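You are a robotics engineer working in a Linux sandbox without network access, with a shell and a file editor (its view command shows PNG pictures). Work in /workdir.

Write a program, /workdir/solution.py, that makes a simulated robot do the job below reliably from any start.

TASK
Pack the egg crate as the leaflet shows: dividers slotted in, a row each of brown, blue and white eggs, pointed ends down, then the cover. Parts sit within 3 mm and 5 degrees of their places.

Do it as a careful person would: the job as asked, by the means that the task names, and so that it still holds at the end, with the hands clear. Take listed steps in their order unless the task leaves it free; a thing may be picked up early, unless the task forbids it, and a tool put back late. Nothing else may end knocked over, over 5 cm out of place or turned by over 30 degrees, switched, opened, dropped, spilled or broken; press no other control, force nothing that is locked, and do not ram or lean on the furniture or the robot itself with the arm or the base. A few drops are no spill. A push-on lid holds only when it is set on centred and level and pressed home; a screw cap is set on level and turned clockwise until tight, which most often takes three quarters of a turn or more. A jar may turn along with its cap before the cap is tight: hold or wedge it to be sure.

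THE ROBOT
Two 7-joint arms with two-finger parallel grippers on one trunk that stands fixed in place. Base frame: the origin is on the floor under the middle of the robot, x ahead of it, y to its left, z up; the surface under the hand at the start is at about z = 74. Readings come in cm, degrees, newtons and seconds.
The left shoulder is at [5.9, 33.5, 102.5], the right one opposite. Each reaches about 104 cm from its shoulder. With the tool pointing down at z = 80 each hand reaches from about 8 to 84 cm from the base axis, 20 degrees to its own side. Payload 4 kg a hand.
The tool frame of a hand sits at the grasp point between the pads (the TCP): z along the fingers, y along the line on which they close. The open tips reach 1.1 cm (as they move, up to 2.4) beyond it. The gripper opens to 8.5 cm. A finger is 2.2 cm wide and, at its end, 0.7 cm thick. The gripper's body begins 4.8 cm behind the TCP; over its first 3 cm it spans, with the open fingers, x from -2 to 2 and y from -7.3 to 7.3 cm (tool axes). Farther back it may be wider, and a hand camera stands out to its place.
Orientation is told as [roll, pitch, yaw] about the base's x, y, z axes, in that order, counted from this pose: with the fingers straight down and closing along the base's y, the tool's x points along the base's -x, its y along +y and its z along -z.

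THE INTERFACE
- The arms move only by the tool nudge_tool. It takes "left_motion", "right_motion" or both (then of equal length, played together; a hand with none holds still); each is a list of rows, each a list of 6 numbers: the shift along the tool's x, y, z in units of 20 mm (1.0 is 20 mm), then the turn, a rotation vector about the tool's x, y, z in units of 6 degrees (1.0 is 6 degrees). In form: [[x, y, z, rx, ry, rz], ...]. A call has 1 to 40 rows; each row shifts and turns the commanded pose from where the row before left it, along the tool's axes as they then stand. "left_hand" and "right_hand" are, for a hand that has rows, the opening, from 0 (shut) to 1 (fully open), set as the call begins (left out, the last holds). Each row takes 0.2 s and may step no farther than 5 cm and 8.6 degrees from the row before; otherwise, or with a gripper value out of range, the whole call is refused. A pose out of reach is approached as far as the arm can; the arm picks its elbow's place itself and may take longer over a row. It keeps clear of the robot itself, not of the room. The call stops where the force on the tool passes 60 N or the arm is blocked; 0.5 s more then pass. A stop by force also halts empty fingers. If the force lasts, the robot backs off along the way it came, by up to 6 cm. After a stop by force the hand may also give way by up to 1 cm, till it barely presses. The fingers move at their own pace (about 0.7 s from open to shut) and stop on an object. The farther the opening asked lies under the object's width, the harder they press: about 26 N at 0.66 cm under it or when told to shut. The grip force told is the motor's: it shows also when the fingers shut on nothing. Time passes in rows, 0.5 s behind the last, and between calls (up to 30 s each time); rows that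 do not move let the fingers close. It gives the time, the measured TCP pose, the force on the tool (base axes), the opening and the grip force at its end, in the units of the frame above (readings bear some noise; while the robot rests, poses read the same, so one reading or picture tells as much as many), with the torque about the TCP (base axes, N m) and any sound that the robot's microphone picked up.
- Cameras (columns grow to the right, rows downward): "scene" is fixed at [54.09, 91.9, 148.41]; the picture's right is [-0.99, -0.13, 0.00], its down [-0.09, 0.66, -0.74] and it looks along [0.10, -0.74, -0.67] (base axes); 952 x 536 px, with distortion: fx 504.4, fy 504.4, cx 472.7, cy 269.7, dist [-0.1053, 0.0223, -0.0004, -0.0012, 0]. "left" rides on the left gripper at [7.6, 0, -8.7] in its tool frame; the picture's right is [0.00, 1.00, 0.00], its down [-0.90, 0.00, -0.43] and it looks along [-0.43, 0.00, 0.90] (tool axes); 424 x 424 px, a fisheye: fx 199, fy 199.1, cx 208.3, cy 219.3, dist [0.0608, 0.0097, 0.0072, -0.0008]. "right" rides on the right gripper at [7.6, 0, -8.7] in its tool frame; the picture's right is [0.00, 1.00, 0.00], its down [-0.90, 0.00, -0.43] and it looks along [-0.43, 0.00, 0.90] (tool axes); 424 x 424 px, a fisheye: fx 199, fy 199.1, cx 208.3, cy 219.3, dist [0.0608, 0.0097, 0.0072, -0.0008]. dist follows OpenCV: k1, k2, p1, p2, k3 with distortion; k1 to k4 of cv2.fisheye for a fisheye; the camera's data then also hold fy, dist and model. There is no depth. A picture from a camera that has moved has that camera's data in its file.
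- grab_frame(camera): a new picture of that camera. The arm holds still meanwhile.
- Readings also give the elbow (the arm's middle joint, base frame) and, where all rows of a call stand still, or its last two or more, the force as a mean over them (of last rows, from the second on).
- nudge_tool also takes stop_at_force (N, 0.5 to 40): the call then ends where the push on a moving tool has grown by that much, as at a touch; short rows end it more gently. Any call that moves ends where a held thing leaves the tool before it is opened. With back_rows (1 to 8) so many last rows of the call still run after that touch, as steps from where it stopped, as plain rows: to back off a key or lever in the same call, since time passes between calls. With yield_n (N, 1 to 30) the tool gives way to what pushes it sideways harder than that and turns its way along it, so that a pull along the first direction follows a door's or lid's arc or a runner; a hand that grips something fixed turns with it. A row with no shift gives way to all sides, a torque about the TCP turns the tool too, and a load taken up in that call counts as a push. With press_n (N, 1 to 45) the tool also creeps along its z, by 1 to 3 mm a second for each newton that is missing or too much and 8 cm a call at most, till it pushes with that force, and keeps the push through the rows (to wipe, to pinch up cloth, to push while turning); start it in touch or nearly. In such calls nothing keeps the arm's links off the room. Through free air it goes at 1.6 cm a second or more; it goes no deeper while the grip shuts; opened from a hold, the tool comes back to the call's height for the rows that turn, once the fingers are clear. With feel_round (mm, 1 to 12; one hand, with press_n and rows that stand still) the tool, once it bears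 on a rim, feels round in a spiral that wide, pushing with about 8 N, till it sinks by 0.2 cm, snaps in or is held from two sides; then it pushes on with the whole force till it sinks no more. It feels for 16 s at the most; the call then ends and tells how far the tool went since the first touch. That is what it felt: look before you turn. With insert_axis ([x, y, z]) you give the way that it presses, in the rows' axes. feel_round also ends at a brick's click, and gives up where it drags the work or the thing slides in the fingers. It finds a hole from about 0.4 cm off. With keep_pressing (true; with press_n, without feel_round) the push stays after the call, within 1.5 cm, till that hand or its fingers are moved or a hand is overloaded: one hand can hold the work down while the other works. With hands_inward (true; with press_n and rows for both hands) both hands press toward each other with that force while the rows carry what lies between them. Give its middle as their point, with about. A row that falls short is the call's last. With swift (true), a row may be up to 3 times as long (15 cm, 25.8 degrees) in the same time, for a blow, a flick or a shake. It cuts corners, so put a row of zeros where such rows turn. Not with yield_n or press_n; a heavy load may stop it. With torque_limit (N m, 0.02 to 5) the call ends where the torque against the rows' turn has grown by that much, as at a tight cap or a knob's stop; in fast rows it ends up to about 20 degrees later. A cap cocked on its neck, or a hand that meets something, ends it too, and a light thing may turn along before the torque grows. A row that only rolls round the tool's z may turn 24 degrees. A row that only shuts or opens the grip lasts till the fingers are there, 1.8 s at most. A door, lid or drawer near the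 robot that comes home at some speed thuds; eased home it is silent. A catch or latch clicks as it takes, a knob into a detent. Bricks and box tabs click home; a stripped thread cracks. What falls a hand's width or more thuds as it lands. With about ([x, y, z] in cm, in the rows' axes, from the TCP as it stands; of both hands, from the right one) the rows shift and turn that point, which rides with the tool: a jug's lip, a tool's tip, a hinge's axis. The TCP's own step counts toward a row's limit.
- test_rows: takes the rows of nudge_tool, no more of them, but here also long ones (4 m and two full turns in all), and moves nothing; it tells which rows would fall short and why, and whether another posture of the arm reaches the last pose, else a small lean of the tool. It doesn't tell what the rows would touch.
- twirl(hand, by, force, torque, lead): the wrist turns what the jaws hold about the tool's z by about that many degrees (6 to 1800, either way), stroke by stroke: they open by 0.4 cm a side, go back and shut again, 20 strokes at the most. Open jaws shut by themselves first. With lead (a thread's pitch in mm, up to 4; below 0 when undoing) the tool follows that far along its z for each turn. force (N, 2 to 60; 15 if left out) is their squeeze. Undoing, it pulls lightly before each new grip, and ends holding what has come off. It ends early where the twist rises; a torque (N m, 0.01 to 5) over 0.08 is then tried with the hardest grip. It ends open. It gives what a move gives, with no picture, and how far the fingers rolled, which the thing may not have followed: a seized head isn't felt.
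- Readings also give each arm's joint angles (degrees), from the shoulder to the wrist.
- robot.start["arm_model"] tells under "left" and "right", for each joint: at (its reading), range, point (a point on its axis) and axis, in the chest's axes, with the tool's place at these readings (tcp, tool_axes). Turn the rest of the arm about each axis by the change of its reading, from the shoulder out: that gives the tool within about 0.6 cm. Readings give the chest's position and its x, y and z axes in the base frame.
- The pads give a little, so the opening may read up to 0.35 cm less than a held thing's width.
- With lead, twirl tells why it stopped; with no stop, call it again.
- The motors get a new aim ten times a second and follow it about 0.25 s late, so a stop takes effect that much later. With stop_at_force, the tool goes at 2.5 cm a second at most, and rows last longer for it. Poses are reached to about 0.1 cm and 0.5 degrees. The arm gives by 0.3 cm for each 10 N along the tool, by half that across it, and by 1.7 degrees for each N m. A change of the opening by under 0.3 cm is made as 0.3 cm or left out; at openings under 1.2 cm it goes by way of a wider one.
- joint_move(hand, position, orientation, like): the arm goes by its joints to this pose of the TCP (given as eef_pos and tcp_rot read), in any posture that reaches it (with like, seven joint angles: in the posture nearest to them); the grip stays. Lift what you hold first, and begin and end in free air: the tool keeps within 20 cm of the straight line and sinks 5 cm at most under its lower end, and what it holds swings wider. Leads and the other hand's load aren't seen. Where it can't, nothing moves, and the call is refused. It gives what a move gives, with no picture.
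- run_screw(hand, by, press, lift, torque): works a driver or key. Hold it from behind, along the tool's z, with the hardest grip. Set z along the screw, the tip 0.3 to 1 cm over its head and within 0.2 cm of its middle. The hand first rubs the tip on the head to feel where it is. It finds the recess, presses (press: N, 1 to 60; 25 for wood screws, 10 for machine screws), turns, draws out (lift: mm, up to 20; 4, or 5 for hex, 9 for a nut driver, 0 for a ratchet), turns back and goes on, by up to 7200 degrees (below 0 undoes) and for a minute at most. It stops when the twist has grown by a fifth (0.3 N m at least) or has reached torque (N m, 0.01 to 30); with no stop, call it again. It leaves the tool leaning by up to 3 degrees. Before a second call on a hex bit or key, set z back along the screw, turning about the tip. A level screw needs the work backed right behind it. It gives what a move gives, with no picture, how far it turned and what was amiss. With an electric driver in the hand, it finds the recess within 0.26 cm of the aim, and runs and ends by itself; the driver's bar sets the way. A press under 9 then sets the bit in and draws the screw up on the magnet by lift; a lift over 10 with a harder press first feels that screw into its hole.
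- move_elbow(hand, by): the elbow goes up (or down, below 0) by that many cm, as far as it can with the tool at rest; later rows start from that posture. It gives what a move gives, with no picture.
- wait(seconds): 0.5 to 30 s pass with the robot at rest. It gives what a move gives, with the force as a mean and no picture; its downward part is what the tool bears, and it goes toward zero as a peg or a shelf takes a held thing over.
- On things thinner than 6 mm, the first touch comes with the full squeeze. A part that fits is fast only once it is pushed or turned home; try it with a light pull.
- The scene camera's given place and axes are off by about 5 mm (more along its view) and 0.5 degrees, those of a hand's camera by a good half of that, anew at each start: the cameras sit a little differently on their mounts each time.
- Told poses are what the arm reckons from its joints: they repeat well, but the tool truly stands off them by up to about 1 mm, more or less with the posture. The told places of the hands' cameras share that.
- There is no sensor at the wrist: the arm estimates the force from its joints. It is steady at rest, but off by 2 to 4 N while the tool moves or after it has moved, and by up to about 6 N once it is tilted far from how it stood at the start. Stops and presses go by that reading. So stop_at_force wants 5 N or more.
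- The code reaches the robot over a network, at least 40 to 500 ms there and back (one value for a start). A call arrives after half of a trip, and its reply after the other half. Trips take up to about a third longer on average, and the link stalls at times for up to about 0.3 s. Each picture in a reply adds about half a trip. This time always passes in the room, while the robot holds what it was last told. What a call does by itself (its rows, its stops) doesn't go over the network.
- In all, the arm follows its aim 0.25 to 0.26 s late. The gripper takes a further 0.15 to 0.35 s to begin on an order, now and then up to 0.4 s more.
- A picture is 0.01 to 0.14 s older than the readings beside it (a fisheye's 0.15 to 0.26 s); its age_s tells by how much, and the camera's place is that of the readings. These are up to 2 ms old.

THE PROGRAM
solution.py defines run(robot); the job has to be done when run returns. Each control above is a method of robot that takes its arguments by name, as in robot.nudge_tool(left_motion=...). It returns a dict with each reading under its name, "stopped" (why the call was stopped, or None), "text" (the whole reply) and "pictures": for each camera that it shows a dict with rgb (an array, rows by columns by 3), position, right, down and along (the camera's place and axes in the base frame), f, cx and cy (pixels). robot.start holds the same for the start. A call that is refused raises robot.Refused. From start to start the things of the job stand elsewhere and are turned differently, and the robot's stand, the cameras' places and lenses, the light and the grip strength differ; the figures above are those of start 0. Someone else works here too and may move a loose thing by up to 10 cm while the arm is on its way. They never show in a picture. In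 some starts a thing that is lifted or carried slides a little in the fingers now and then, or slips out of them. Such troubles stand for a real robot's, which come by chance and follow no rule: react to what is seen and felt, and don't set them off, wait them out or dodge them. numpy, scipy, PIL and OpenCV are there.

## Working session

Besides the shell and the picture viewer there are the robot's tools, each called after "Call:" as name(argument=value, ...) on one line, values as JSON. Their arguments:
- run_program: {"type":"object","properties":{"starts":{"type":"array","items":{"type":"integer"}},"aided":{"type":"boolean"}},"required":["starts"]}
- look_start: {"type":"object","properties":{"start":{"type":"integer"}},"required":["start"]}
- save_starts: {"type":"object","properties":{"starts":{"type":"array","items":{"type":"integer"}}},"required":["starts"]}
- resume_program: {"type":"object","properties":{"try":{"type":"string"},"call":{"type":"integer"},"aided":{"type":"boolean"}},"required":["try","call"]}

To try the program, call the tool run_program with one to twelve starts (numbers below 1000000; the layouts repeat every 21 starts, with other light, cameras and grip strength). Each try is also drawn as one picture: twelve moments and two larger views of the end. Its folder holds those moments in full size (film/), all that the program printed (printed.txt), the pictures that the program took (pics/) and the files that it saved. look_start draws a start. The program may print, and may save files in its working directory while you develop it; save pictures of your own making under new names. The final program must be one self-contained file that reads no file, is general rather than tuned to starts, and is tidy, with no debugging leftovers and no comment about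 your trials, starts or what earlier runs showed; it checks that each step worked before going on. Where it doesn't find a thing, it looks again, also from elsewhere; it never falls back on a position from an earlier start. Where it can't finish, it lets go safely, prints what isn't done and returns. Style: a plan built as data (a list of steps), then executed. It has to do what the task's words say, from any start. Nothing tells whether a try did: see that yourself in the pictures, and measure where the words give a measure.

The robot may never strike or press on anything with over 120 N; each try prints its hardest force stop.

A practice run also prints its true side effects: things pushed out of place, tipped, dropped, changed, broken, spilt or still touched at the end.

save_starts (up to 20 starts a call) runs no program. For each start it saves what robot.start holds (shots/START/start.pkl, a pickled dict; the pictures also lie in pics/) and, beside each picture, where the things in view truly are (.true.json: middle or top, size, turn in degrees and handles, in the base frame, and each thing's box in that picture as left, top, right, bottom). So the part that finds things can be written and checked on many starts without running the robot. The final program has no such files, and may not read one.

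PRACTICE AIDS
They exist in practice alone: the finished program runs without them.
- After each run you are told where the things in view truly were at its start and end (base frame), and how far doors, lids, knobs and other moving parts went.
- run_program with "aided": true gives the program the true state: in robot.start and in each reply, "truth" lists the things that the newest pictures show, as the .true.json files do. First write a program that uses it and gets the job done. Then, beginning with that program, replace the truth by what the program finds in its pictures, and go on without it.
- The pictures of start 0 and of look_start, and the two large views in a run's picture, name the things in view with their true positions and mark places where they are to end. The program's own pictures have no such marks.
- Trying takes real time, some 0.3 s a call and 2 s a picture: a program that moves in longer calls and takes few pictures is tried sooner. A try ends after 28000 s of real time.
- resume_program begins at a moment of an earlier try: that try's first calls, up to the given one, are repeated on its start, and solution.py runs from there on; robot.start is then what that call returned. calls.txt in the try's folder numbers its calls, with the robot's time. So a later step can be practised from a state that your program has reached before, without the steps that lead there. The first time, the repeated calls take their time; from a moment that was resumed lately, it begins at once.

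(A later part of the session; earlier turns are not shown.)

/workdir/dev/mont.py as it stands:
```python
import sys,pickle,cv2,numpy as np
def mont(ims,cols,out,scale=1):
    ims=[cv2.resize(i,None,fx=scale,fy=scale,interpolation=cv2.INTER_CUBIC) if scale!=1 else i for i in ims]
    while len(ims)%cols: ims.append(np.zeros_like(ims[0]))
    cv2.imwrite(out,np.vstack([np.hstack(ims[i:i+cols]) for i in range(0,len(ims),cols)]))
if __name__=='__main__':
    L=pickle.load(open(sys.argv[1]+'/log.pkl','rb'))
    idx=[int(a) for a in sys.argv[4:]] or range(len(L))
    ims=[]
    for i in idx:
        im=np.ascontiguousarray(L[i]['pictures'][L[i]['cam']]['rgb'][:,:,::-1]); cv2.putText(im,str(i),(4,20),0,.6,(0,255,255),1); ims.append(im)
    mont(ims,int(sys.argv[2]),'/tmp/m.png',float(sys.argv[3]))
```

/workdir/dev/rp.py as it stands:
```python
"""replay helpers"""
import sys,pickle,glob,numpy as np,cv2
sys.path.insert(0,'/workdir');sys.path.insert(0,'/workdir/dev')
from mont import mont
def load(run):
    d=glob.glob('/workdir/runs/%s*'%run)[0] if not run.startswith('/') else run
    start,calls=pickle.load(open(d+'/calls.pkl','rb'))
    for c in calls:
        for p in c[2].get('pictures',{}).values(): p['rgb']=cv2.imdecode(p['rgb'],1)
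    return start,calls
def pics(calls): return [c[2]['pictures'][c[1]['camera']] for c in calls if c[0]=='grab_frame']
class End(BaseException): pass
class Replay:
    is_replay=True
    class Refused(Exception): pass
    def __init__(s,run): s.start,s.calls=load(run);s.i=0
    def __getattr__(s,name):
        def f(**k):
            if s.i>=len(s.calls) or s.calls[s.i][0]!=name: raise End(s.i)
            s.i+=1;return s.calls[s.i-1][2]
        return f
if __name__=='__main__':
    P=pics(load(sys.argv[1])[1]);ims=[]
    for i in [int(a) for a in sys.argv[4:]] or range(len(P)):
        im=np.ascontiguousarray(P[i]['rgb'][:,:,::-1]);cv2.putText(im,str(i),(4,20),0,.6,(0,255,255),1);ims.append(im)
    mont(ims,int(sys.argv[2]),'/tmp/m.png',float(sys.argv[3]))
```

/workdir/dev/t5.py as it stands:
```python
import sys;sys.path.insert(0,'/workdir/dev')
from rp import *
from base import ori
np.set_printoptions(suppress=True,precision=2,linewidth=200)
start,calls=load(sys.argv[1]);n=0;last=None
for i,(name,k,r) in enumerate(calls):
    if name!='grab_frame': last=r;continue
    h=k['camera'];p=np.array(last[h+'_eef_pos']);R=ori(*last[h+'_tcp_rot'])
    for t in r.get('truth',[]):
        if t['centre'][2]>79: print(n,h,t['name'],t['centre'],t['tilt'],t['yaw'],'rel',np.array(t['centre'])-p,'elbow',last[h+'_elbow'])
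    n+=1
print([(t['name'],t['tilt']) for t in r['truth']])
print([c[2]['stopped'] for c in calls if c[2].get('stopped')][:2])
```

View /tmp/m.png

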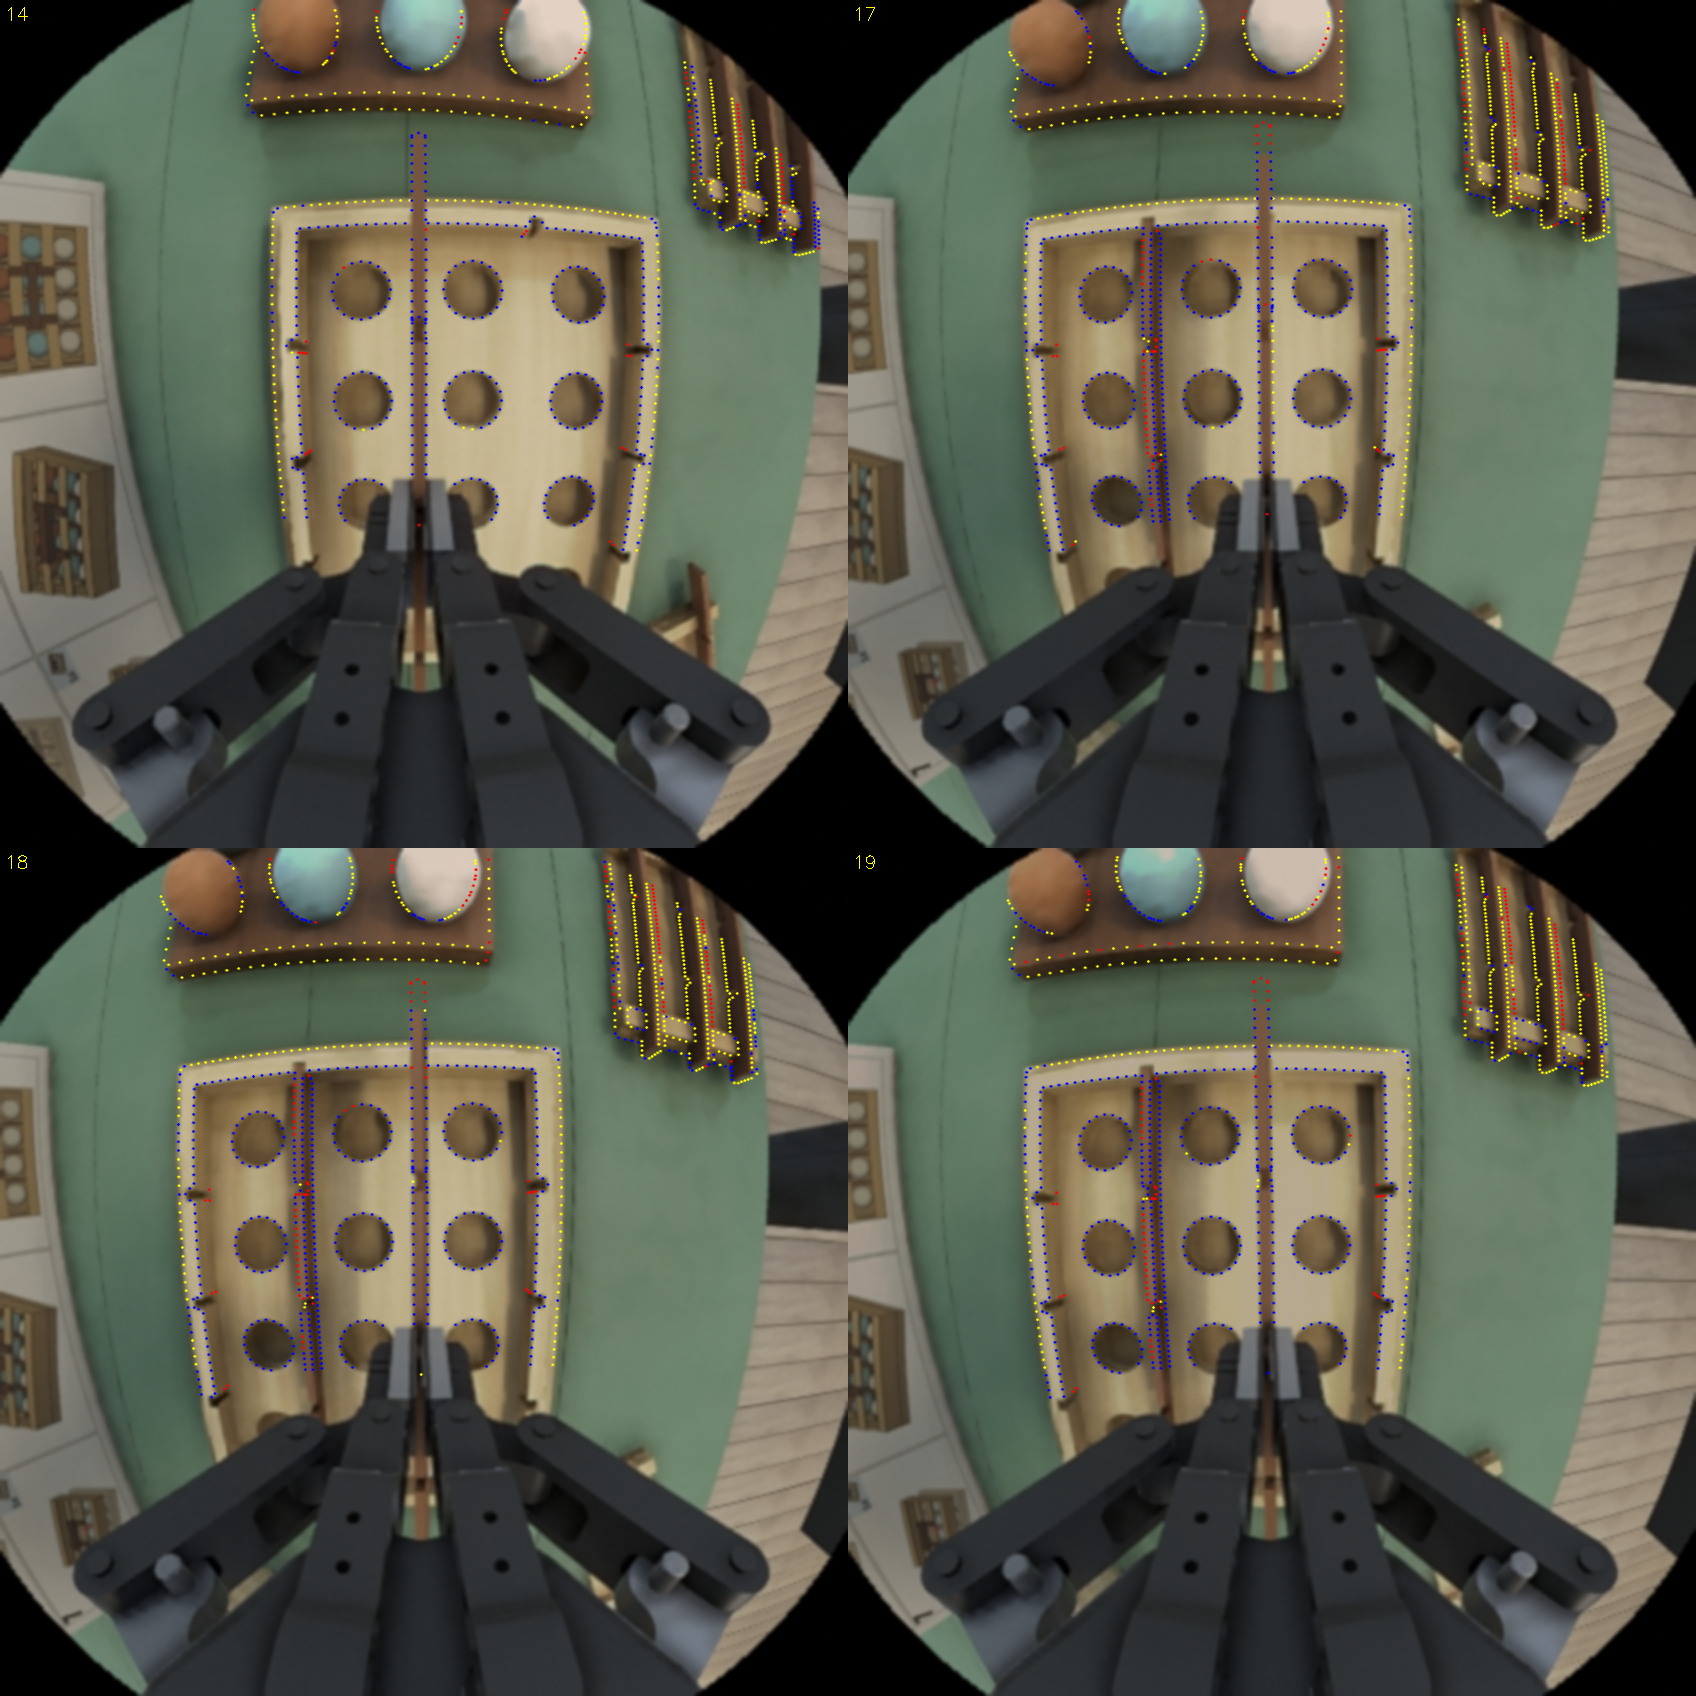

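```bash
cd /workdir && for s in 2 16 1 3 14; do echo == $s; python3 dev/t5.py 009_start$s | cut -c1-330; done
```

```text
== 2
14 left long divider [71.3, 13.3, 83.4] 0 -90.0 rel [-0.02 -0.54 -1.88] elbow [44.19, 37.2, 119.71]
17 left long divider [65.8, 13.2, 82.0] 1 -89.0 rel [-0.03 -0.66 -3.33] elbow [41.7, 40.2, 123.5]
18 left long divider [65.7, 13.6, 82.1] 7 -90.0 rel [-0.06 -0.63 -3.31] elbow [41.51, 40.6, 123.8]
19 left long divider [65.7, 13.3, 82.1] 4 -89.0 rel [-0.11 -0.63 -3.31] elbow [41.5, 39.8, 124.02]
20 left long divider [65.8, 13.3, 82.1] 3 -89.0 rel [ 0.   -0.67 -3.31] elbow [41.38, 39.71, 124.09]
21 left long divider [65.8, 13.3, 82.1] 3 -89.0 rel [-0.04 -0.61 -3.32] elbow [41.51, 39.7, 123.98]
22 left long divider [65.8, 13.3, 90.1] 3 -90.0 rel [-0.06 -0.6  -3.34] elbow [39.69, 38.78, 126.99]
23 left long divider [64.1, 14.5, 94.9] 9 -17.0 rel [ 1.09 -0.34 -3.19] elbow [26.0, 33.5, 139.5]
[('egg crate', 0), ('long divider', 9), ('long divider', 0), ('short divider', 0), ('short divider', 0), ('short divider', 0), ('white egg', 0), ('white egg', 0), ('white egg', 0), ('white egg', 0), ('blue egg', 0), ('blue egg', 0), ('blue egg', 0), ('blue egg', 0), ('brown egg', 0), ('brown egg', 0)]
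["stopped in row 5 (left hand): the force on the tool changed by as much as was asked; the commanded pose now lies on the row's line, as far along as the tool got", "stopped in row 4 (left hand): the force on the tool changed by as much as was asked; the commanded pose now lies on the row's line, as far along as the tool got"]
== 16
14 left long divider [72.2, 16.6, 82.3] 1 -89.0 rel [ 0.05 -0.55 -3.11] elbow [43.92, 38.71, 120.01]
15 left long divider [72.2, 16.7, 82.3] 3 -88.0 rel [ 0.02 -0.53 -3.12] elbow [43.72, 38.82, 120.2]
16 left long divider [72.1, 17.1, 82.3] 3 -88.0 rel [-0.02 -0.63 -3.14] elbow [43.6, 39.51, 120.22]
17 left long divider [72.2, 17.3, 82.4] 3 -89.0 rel [ 0.04 -0.59 -3.08] elbow [43.49, 39.5, 120.31]
18 left long divider [72.2, 17.3, 82.3] 2 -87.0 rel [-0.01 -0.64 -3.19] elbow [43.39, 39.71, 120.51]
19 left long divider [72.3, 17.3, 90.2] 2 -87.0 rel [ 0.08 -0.7  -3.26] elbow [42.29, 38.52, 123.0]
20 left long divider [70.4, 18.5, 94.9] 6 -13.0 rel [ 1.08 -0.24 -3.06] elbow [29.7, 33.99, 137.18]
[('egg crate', 0), ('long divider', 0), ('long divider', 6), ('short divider', 0), ('short divider', 0), ('short divider', 0), ('white egg', 0), ('white egg', 0), ('white egg', 0), ('white egg', 0), ('blue egg', 0), ('blue egg', 0), ('blue egg', 0), ('blue egg', 0), ('brown egg', 0), ('brown egg', 0)]
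["stopped in row 6 (left hand): the force on the tool changed by as much as was asked; the commanded pose now lies on the row's line, as far along as the tool got", "stopped in row 7 (left hand): the force on the tool changed by as much as was asked; the commanded pose now lies on the row's line, as far along as the tool got"]
== 1
14 left long divider [75.4, 17.6, 83.5] 0 -93.0 rel [-0.04 -0.56 -1.99] elbow [45.99, 35.92, 115.2]
17 left long divider [69.8, 17.8, 83.5] 0 -93.0 rel [-0.06 -0.57 -1.92] elbow [43.2, 41.52, 120.3]
20 left short divider [72.7, 17.8, 83.5] 0 -3.0 rel [ 0.57  0.   -1.94] elbow [39.5, 30.81, 127.91]
23 left short divider [72.6, 12.1, 83.6] 0 -3.0 rel [ 0.52  0.04 -1.97] elbow [40.0, 27.09, 126.6]
26 left short divider [73.1, 23.3, 83.5] 0 -2.0 rel [ 0.58  0.01 -1.89] elbow [39.2, 33.98, 128.3]
29 left brown egg [78.8, 20.1, 84.6] 0 -78.0 rel [ 0.36 -0.41 -1.93] elbow [40.3, 48.29, 121.39]
35 left brown egg [78.2, 14.4, 84.5] 1 -3.0 rel [ 0.29  0.34 -1.99] elbow [37.61, 13.7, 122.5]
38 right brown egg [78.1, 9.0, 84.5] 0 -78.0 rel [ 0.38  0.38 -1.89] elbow [44.58, -26.7, 118.1]
41 right blue egg [72.8, 14.7, 84.5] 0 -63.0 rel [ 0.24  0.35 -1.92] elbow [42.7, -22.79, 120.31]
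44 right blue egg [72.4, 9.1, 84.3] 1 -78.0 rel [ 0.38  0.29 -1.89] elbow [42.61, -27.49, 122.4]
47 left blue egg [73.0, 20.3, 84.6] 0 -108.0 rel [ 0.27 -0.31 -1.98] elbow [37.31, 50.6, 124.49]
50 left blue egg [73.4, 26.0, 84.6] 0 -108.0 rel [ 0.41 -0.41 -1.89] elbow [35.9, 54.6, 122.8]
53 right white egg [67.4, 20.7, 84.4] 0 -63.0 rel [ 0.4   0.44 -1.89] elbow [40.49, -18.3, 121.5]
56 left white egg [67.7, 26.3, 84.5] 0 -108.0 rel [ 0.25 -0.28 -1.92] elbow [32.7, 58.3, 123.0]
59 right white egg [67.1, 15.1, 84.5] 0 -62.0 rel [ 0.34  0.42 -1.85] elbow [40.02, -22.4, 124.91]
62 right white egg [66.8, 9.3, 84.6] 0 -62.0 rel [ 0.29  0.31 -1.93] elbow [40.19, -27.6, 126.41]
[('egg crate', 0), ('long divider', 0), ('long divider', 0), ('short divider', 0), ('short divider', 0), ('short divider', 0), ('white egg', 0), ('white egg', 0), ('white egg', 0), ('white egg', 0), ('blue egg', 0), ('blue egg', 2), ('blue egg', 0), ('blue egg', 0), ('brown egg', 1), ('brown egg', 1)]
[]
== 3
14 left long divider [75.6, 14.0, 83.4] 0 98.0 rel [ 0.05 -0.49 -1.92] elbow [45.5, 34.39, 116.87]
17 left long divider [70.1, 13.2, 83.4] 0 97.0 rel [ 0.07 -0.64 -1.96] elbow [43.2, 38.49, 121.4]
20 left short divider [72.9, 13.8, 83.6] 0 7.0 rel [ 0.38  0.12 -1.94] elbow [39.78, 26.4, 126.7]
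23 left short divider [73.8, 8.0, 83.6] 0 7.0 rel [ 0.37  0.13 -1.97] elbow [40.71, 22.61, 123.9]
26 left short divider [72.4, 19.3, 83.4] 0 8.0 rel [ 0.35  0.13 -2.04] elbow [39.21, 29.7, 128.19]
29 left brown egg [78.5, 17.2, 84.6] 0 22.0 rel [ 0.19  0.36 -1.94] elbow [38.9, 12.91, 119.49]
35 right brown egg [79.0, 11.8, 84.5] 0 -82.0 rel [ 0.31  0.41 -1.92] elbow [45.6, -24.99, 114.31]
41 right blue egg [73.6, 10.8, 84.4] 1 -52.0 rel [ 0.29  0.42 -1.92] elbow [44.79, -28.7, 118.2]
44 right blue egg [74.3, 5.5, 84.4] 0 -67.0 rel [ 0.3   0.4  -1.98] elbow [44.62, -33.49, 119.1]
47 right blue egg [72.8, 16.5, 84.5] 0 -7.0 rel [ 0.37  0.43 -1.92] elbow [44.11, -23.42, 117.7]
50 left blue egg [71.9, 22.1, 84.5] 0 -97.0 rel [ 0.33 -0.27 -1.97] elbow [35.49, 49.0, 127.8]
53 right white egg [67.2, 15.9, 84.5] 0 -53.0 rel [ 0.22  0.48 -1.97] elbow [42.58, -25.41, 121.81]
56 left white egg [66.5, 21.4, 84.5] 0 -82.0 rel [ 0.4  -0.31 -1.96] elbow [33.01, 49.59, 130.19]
59 right white egg [68.0, 10.3, 84.5] 0 -37.0 rel [ 0.19  0.4  -2.01] elbow [42.9, -30.21, 122.49]
62 right white egg [68.7, 4.6, 84.5] 0 -37.0 rel [ 0.35  0.41 -1.9 ] elbow [42.91, -35.61, 122.52]
[('egg crate', 0), ('long divider', 0), ('long divider', 0), ('short divider', 0), ('short divider', 0), ('short divider', 0), ('white egg', 1), ('white egg', 4), ('white egg', 2), ('white egg', 0), ('blue egg', 0), ('blue egg', 2), ('blue egg', 0), ('blue egg', 0), ('brown egg', 1), ('brown egg', 1)]
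[]
== 14
14 left long divider [71.1, 15.7, 83.5] 0 -86.0 rel [ 0.07 -0.52 -1.91] elbow [43.61, 39.79, 120.21]
17 left long divider [65.8, 15.4, 83.5] 0 -86.0 rel [ 0.02 -0.56 -1.91] elbow [41.0, 42.39, 123.8]
20 left short divider [68.5, 15.7, 83.6] 0 4.0 rel [ 0.56  0.04 -1.9 ] elbow [37.4, 29.2, 130.3]
23 left short divider [68.9, 10.2, 83.5] 0 5.0 rel [ 0.38  0.03 -2.06] elbow [38.31, 25.79, 128.42]
26 left short divider [68.1, 21.5, 83.5] 1 5.0 rel [ 0.5   0.09 -2.18] elbow [36.51, 32.41, 131.49]
29 left brown egg [73.9, 19.1, 84.5] 0 -71.0 rel [ 0.38 -0.33 -1.91] elbow [37.49, 46.99, 126.6]
35 left brown egg [74.4, 13.4, 84.4] 0 4.0 rel [ 0.33  0.42 -2.  ] elbow [36.0, 11.99, 123.21]
41 right blue egg [68.7, 13.0, 84.4] 2 -54.0 rel [ 0.28  0.37 -2.02] elbow [43.59, -28.0, 120.69]
44 right blue egg [69.2, 7.5, 84.5] 0 -71.0 rel [ 0.36  0.44 -1.92] elbow [43.21, -32.59, 122.11]
47 left blue egg [68.3, 18.6, 83.1] 6 -98.0 rel [ 0.47 -0.33 -3.27] elbow [34.7, 47.1, 129.91]
48 left blue egg [68.2, 18.6, 84.4] 6 -69.0 rel [ 0.55 -0.03 -3.36] elbow [30.21, 28.19, 136.59]
51 left blue egg [67.9, 24.2, 84.5] 0 -100.0 rel [ 0.46 -0.31 -1.92] elbow [32.89, 52.29, 128.51]
54 left white egg [62.6, 18.1, 84.4] 0 -85.0 rel [ 0.34 -0.29 -1.89] elbow [32.0, 45.6, 133.11]
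57 left white egg [62.5, 23.8, 84.5] 0 -101.0 rel [ 0.37 -0.23 -1.93] elbow [30.09, 51.89, 131.29]
60 right white egg [63.3, 12.5, 84.3] 0 -56.0 rel [ 0.3   0.29 -1.95] elbow [41.3, -27.79, 124.81]
63 right white egg [63.6, 7.0, 84.3] 0 -40.0 rel [ 0.31  0.35 -2.01] elbow [40.79, -32.39, 126.11]
[('egg crate', 0), ('long divider', 0), ('long divider', 0), ('short divider', 0), ('short divider', 0), ('short divider', 0), ('white egg', 1), ('white egg', 0), ('white egg', 0), ('white egg', 0), ('blue egg', 0), ('blue egg', 2), ('blue egg', 0), ('blue egg', 5), ('brown egg', 0), ('brown egg', 1)]
[]
```

```bash
cd /workdir && grep -v "^   agree" runs/009_start11/notes.txt | cut -c1-260 | head -60
```

```text
  [picture 0 left call 4]
  [picture 1 right call 7]
  [picture 2 right call 9]
  [picture 3 right call 11]
  [picture 4 right call 13]
  [picture 5 right call 15]
  [picture 6 right call 17]
calibrated right [ 0.19  0.34 -0.31  0.02  0.14  0.07 -0.26 -0.14 -0.86] <73.05 12.69 74.02 y-86.3 t0.0> [0.78 0.77 0.82 0.82 0.78] [0.01 0.   0.01 0.03 0.  ]
  [picture 7 left call 20]
  [picture 8 left call 22]
  [picture 9 left call 24]
  [picture 10 left call 26]
  [picture 11 left call 28]
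  [picture 12 left call 30]
calibrated left [-0.29  0.19 -0.05  0.3  -0.45 -0.36 -0.15 -2.65 -1.72] <73.08 12.77 73.98 y-86.2 t0.0> [0.67 0.68 0.72 0.7  0.72 0.7 ] [0.01 0.02 0.02 0.02 0.   0.01]
STEP far long divider
   option left 15 2.82
   .. call 31 left hand out of reach, approached as far as the arm can: row 20 (row 20: joint 6, 7 at its end (1 is at the shoulder); short by 0.4 cm and 2.0 degrees)
   .. call 32 left hand out of reach, approached as far as the arm can: row 1 (row 1: joint 6, 7 at its end (1 is at the shoulder); short by 0.9 cm and 6.0 degrees)
   .. call 33 left hand out of reach, approached as far as the arm can: row 1 (row 1: joint 6, 7 at its end (1 is at the shoulder); short by 0.9 cm and 6.0 degrees)
PRINT far long divider: the left arm does not get there
   option left 15 2.82
   .. call 34 left hand out of reach, approached as far as the arm can: row 1 (row 1: joint 6, 7 at its end (1 is at the shoulder); short by 0.8 cm and 6.0 degrees)
   .. call 35 left hand out of reach, approached as far as the arm can: row 1 (row 1: joint 6, 7 at its end (1 is at the shoulder); short by 0.8 cm and 5.0 degrees)
   .. call 36 left hand out of reach, approached as far as the arm can: row 1 (row 1: joint 6, 7 at its end (1 is at the shoulder); short by 1.1 cm and 7.0 degrees)
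PRINT far long divider: the left arm does not get there
   option left 15 2.82
   .. call 37 left hand out of reach, approached as far as the arm can: row 1 (row 1: joint 6, 7 at its end (1 is at the shoulder); short by 1.1 cm and 7.0 degrees)
   .. call 38 left hand out of reach, approached as far as the arm can: row 1 (row 1: joint 6, 7 at its end (1 is at the shoulder); short by 1.0 cm and 7.0 degrees)
   .. call 39 left hand out of reach, approached as far as the arm can: row 1 (row 1: joint 6, 7 at its end (1 is at the shoulder); short by 1.0 cm and 7.0 degrees)
PRINT far long divider: the left arm does not get there
   option left 15 2.82
   .. call 40 left hand out of reach, approached as far as the arm can: row 1 (row 1: joint 6, 7 at its end (1 is at the shoulder); short by 1.0 cm and 7.0 degrees)
   .. call 41 left hand out of reach, approached as far as the arm can: row 1 (row 1: joint 6, 7 at its end (1 is at the shoulder); short by 1.0 cm and 7.0 degrees)
   .. call 42 left hand out of reach, approached as far as the arm can: row 1 (row 1: joint 6, 7 at its end (1 is at the shoulder); short by 1.0 cm and 7.0 degrees)
PRINT far long divider: the left arm does not get there
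   option left 15 2.82
   .. call 43 left hand out of reach, approached as far as the arm can: row 1 (row 1: joint 6, 7 at its end (1 is at the shoulder); short by 1.0 cm and 6.0 degrees)
   .. call 44 left hand out of reach, approached as far as the arm can: row 1 (row 1: joint 6, 7 at its end (1 is at the shoulder); short by 0.9 cm and 6.0 degrees)
   .. call 45 left hand out of reach, approached as far as the arm can: row 1 (row 1: joint 6, 7 at its end (1 is at the shoulder); short by 0.9 cm and 6.0 degrees)
PRINT far long divider: the left arm does not get there
PRINT Not done: gave up
```

```bash
cd /workdir && python3 - <<'E'
import sys;sys.path.insert(0,'dev')
from rp import *
np.set_printoptions(suppress=True,precision=2,linewidth=200)
s,c=load('009_start11')
for h in('left','right'):
    m=s['arm_model'][h]
    for k,v in m.items(): print(h,k,np.array(v).tolist())
for i in list(range(0,4))+list(range(17,34)):
    n,k,r=c[i]
    if 'left_motion' in k: print(i+1,len(k['left_motion']),r.get('left_eef_pos'),r.get('left_tcp_rot'),r.get('left_elbow'),r.get('left_joint angles'))
print([ (t['name'],t['centre'],t['yaw']) for t in s['truth'][:6]])
for run in ('009_start1','009_start3','009_start14'):
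    s,c=load(run)
    for h in('left','right'):
        J=np.array([r[h+'_joint angles'] for n,k,r in c if h+'_motion' in k]);print(run,h,J.min(0),J.max(0))
E
```

```text
left at [-0.04, 28.8, -29.42, 82.98, 14.49, 71.9, 149.11]
left range [[-175.0, 175.0], [-126.0, 126.0], [-175.0, 175.0], [2.0, 145.0], [-175.0, 175.0], [-117.0, 117.0], [-175.0, 175.0]]
left point [[6.0, 33.0, -12.84], [6.0, 33.54, 0.0], [16.13, 34.18, 18.44], [25.99, 33.63, 37.02], [42.75, 22.93, 30.73], [51.39, 17.75, 27.45], [51.41, 17.74, 10.71]]
left axis [[0.0, 0.0, -1.0], [-0.0007, 1.0, 0.0], [0.4817, 0.0003, 0.8763], [0.4299, 0.8713, -0.2367], [0.8168, -0.487, -0.3093], [0.5125, 0.8587, 0.0014], [0.002, 0.0004, -1.0]]
left slides [False, False, False, False, False, False, False]
left tcp [51.44, 17.75, -3.5]
left tool_axes [[-1.0, -0.0009, -0.002], [-0.0009, 1.0, 0.0004], [0.002, 0.0004, -1.0]]
right at [-44.95, 5.54, 1.53, 96.64, -0.15, 77.79, -133.55]
right range [[-175.0, 175.0], [-126.0, 126.0], [-175.0, 175.0], [2.0, 145.0], [-175.0, 175.0], [-117.0, 117.0], [-175.0, 175.0]]
right point [[6.0, -33.0, -12.84], [5.62, -33.38, 0.0], [6.61, -35.27, 20.94], [8.51, -36.26, 41.88], [22.99, -50.61, 37.48], [30.13, -58.1, 35.24], [30.15, -58.1, 18.49]]
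right axis [[0.0, 0.0, 1.0], [0.7065, 0.7078, 0.0], [-0.0684, 0.0683, -0.9953], [0.7251, 0.6887, -0.0026], [-0.6728, 0.7091, 0.2111], [0.7255, 0.6883, 0.0], [-0.0003, 0.0002, 1.0]]
right slides [False, False, False, False, False, False, False]
right tcp [30.16, -58.1, 4.29]
right tool_axes [[-1.0, 0.001, -0.0003], [0.001, 1.0, -0.0002], [0.0003, -0.0002, -1.0]]
1 28 [48.04, 41.99, 97.99] [0.3, 25.2, 179.9] [10.39, 34.6, 144.31] [-13.8, 6.3, 4.4, 119.3, -16.2, 31.4, 30.4]
3 6 [49.03, 30.0, 98.01] [0.3, 25.2, 179.9] [10.49, 33.09, 144.32] [5.6, 6.0, 0.5, 119.6, 3.6, 29.3, -7.7]
19 13 [69.09, 12.64, 85.02] [0.1, 12.0, -105.0] [37.5, 13.18, 122.21] [33.2, 61.6, 30.2, 45.6, -14.6, 77.3, -89.3]
21 8 [70.24, 12.92, 85.04] [0.1, 28.1, -139.9] [31.5, 9.46, 126.3] [43.6, 55.0, 31.5, 68.2, 0.4, 49.3, -67.2]
23 8 [70.37, 12.78, 92.12] [0.1, 25.2, -179.9] [30.52, 21.1, 134.51] [27.1, 40.2, 10.2, 77.6, 3.3, 39.0, -22.9]
25 5 [70.34, 12.64, 82.98] [0.0, 37.9, -179.8] [30.68, 14.39, 131.11] [38.0, 46.9, 22.3, 96.3, 6.0, 4.6, -33.4]
27 9 [72.34, 12.57, 85.99] [0.1, 24.9, 130.0] [39.81, 37.8, 127.1] [-7.0, 54.7, -36.3, 70.3, 20.2, 41.8, 26.3]
29 9 [70.18, 14.42, 85.99] [-0.2, 15.0, 84.8] [43.51, 37.1, 121.09] [-5.2, 64.3, -45.5, 48.0, 26.5, 74.1, 71.0]
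31 26 [52.33, 31.01, 84.91] [0.2, 14.8, -60.6] [43.28, 51.78, 107.32] [-25.0, 84.2, -102.6, 88.9, 83.3, 117.4, 175.1]
32 7 [52.1, 31.09, 84.86] [0.1, 14.9, -61.1] [43.32, 51.9, 107.4] [-25.1, 84.2, -102.5, 89.3, 83.1, 117.4, 175.3]
33 7 [51.89, 31.09, 84.86] [0.5, 15.2, -62.0] [43.29, 51.9, 107.5] [-25.1, 84.0, -102.3, 90.2, 83.1, 117.4, 175.4]
34 7 [51.74, 31.15, 84.84] [0.8, 14.7, -62.5] [43.11, 52.21, 107.4] [-25.5, 84.1, -102.5, 91.2, 83.2, 117.0, 175.4]
[('egg crate', [73.0, 12.7, 75.7], -86.0), ('long divider', [48.2, 35.3, 75.7], -92.0), ('long divider', [51.6, 35.2, 75.7], -92.0), ('short divider', [48.3, 0.1, 75.7], -109.0), ('short divider', [51.5, -1.0, 75.7], -109.0), ('short divider', [54.7, -2.1, 75.7], -109.0)]
009_start1 left [-78.1   6.6 -79.7  24.3 -11.8   0.1 -86.6] [ 38.9  77.1  27.3 118.9  62.9  97.2  88.9]
009_start1 right [-53.3   5.6 -73.1  50.6   6.9 -19.5 -91.7] [ 39.2  76.2  23.7 120.5  92.2  60.1  22.4]
009_start3 left [-75.1   6.7 -71.4  32.2 -12.1   3.4 -98.1] [ 42.1  74.5  27.9 118.9  58.6  89.3  74.9]
009_start3 right [-56.4   4.9 -70.2  36.2   2.7 -16.8 -89.5] [ 41.8  79.6  15.8 120.7  76.5  54.7  23.8]
009_start14 left [-74.8   6.4 -70.7  33.  -12.6  -5.2 -93.9] [ 46.2  75.2  31.3 119.1  52.4  95.   96.5]
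009_start14 right [ -58.8    5.7  -73.1   58.4    6.9  -11.4 -106.8] [ 40.4  73.9  -8.5 120.5 123.7  54.8  13.3]
```

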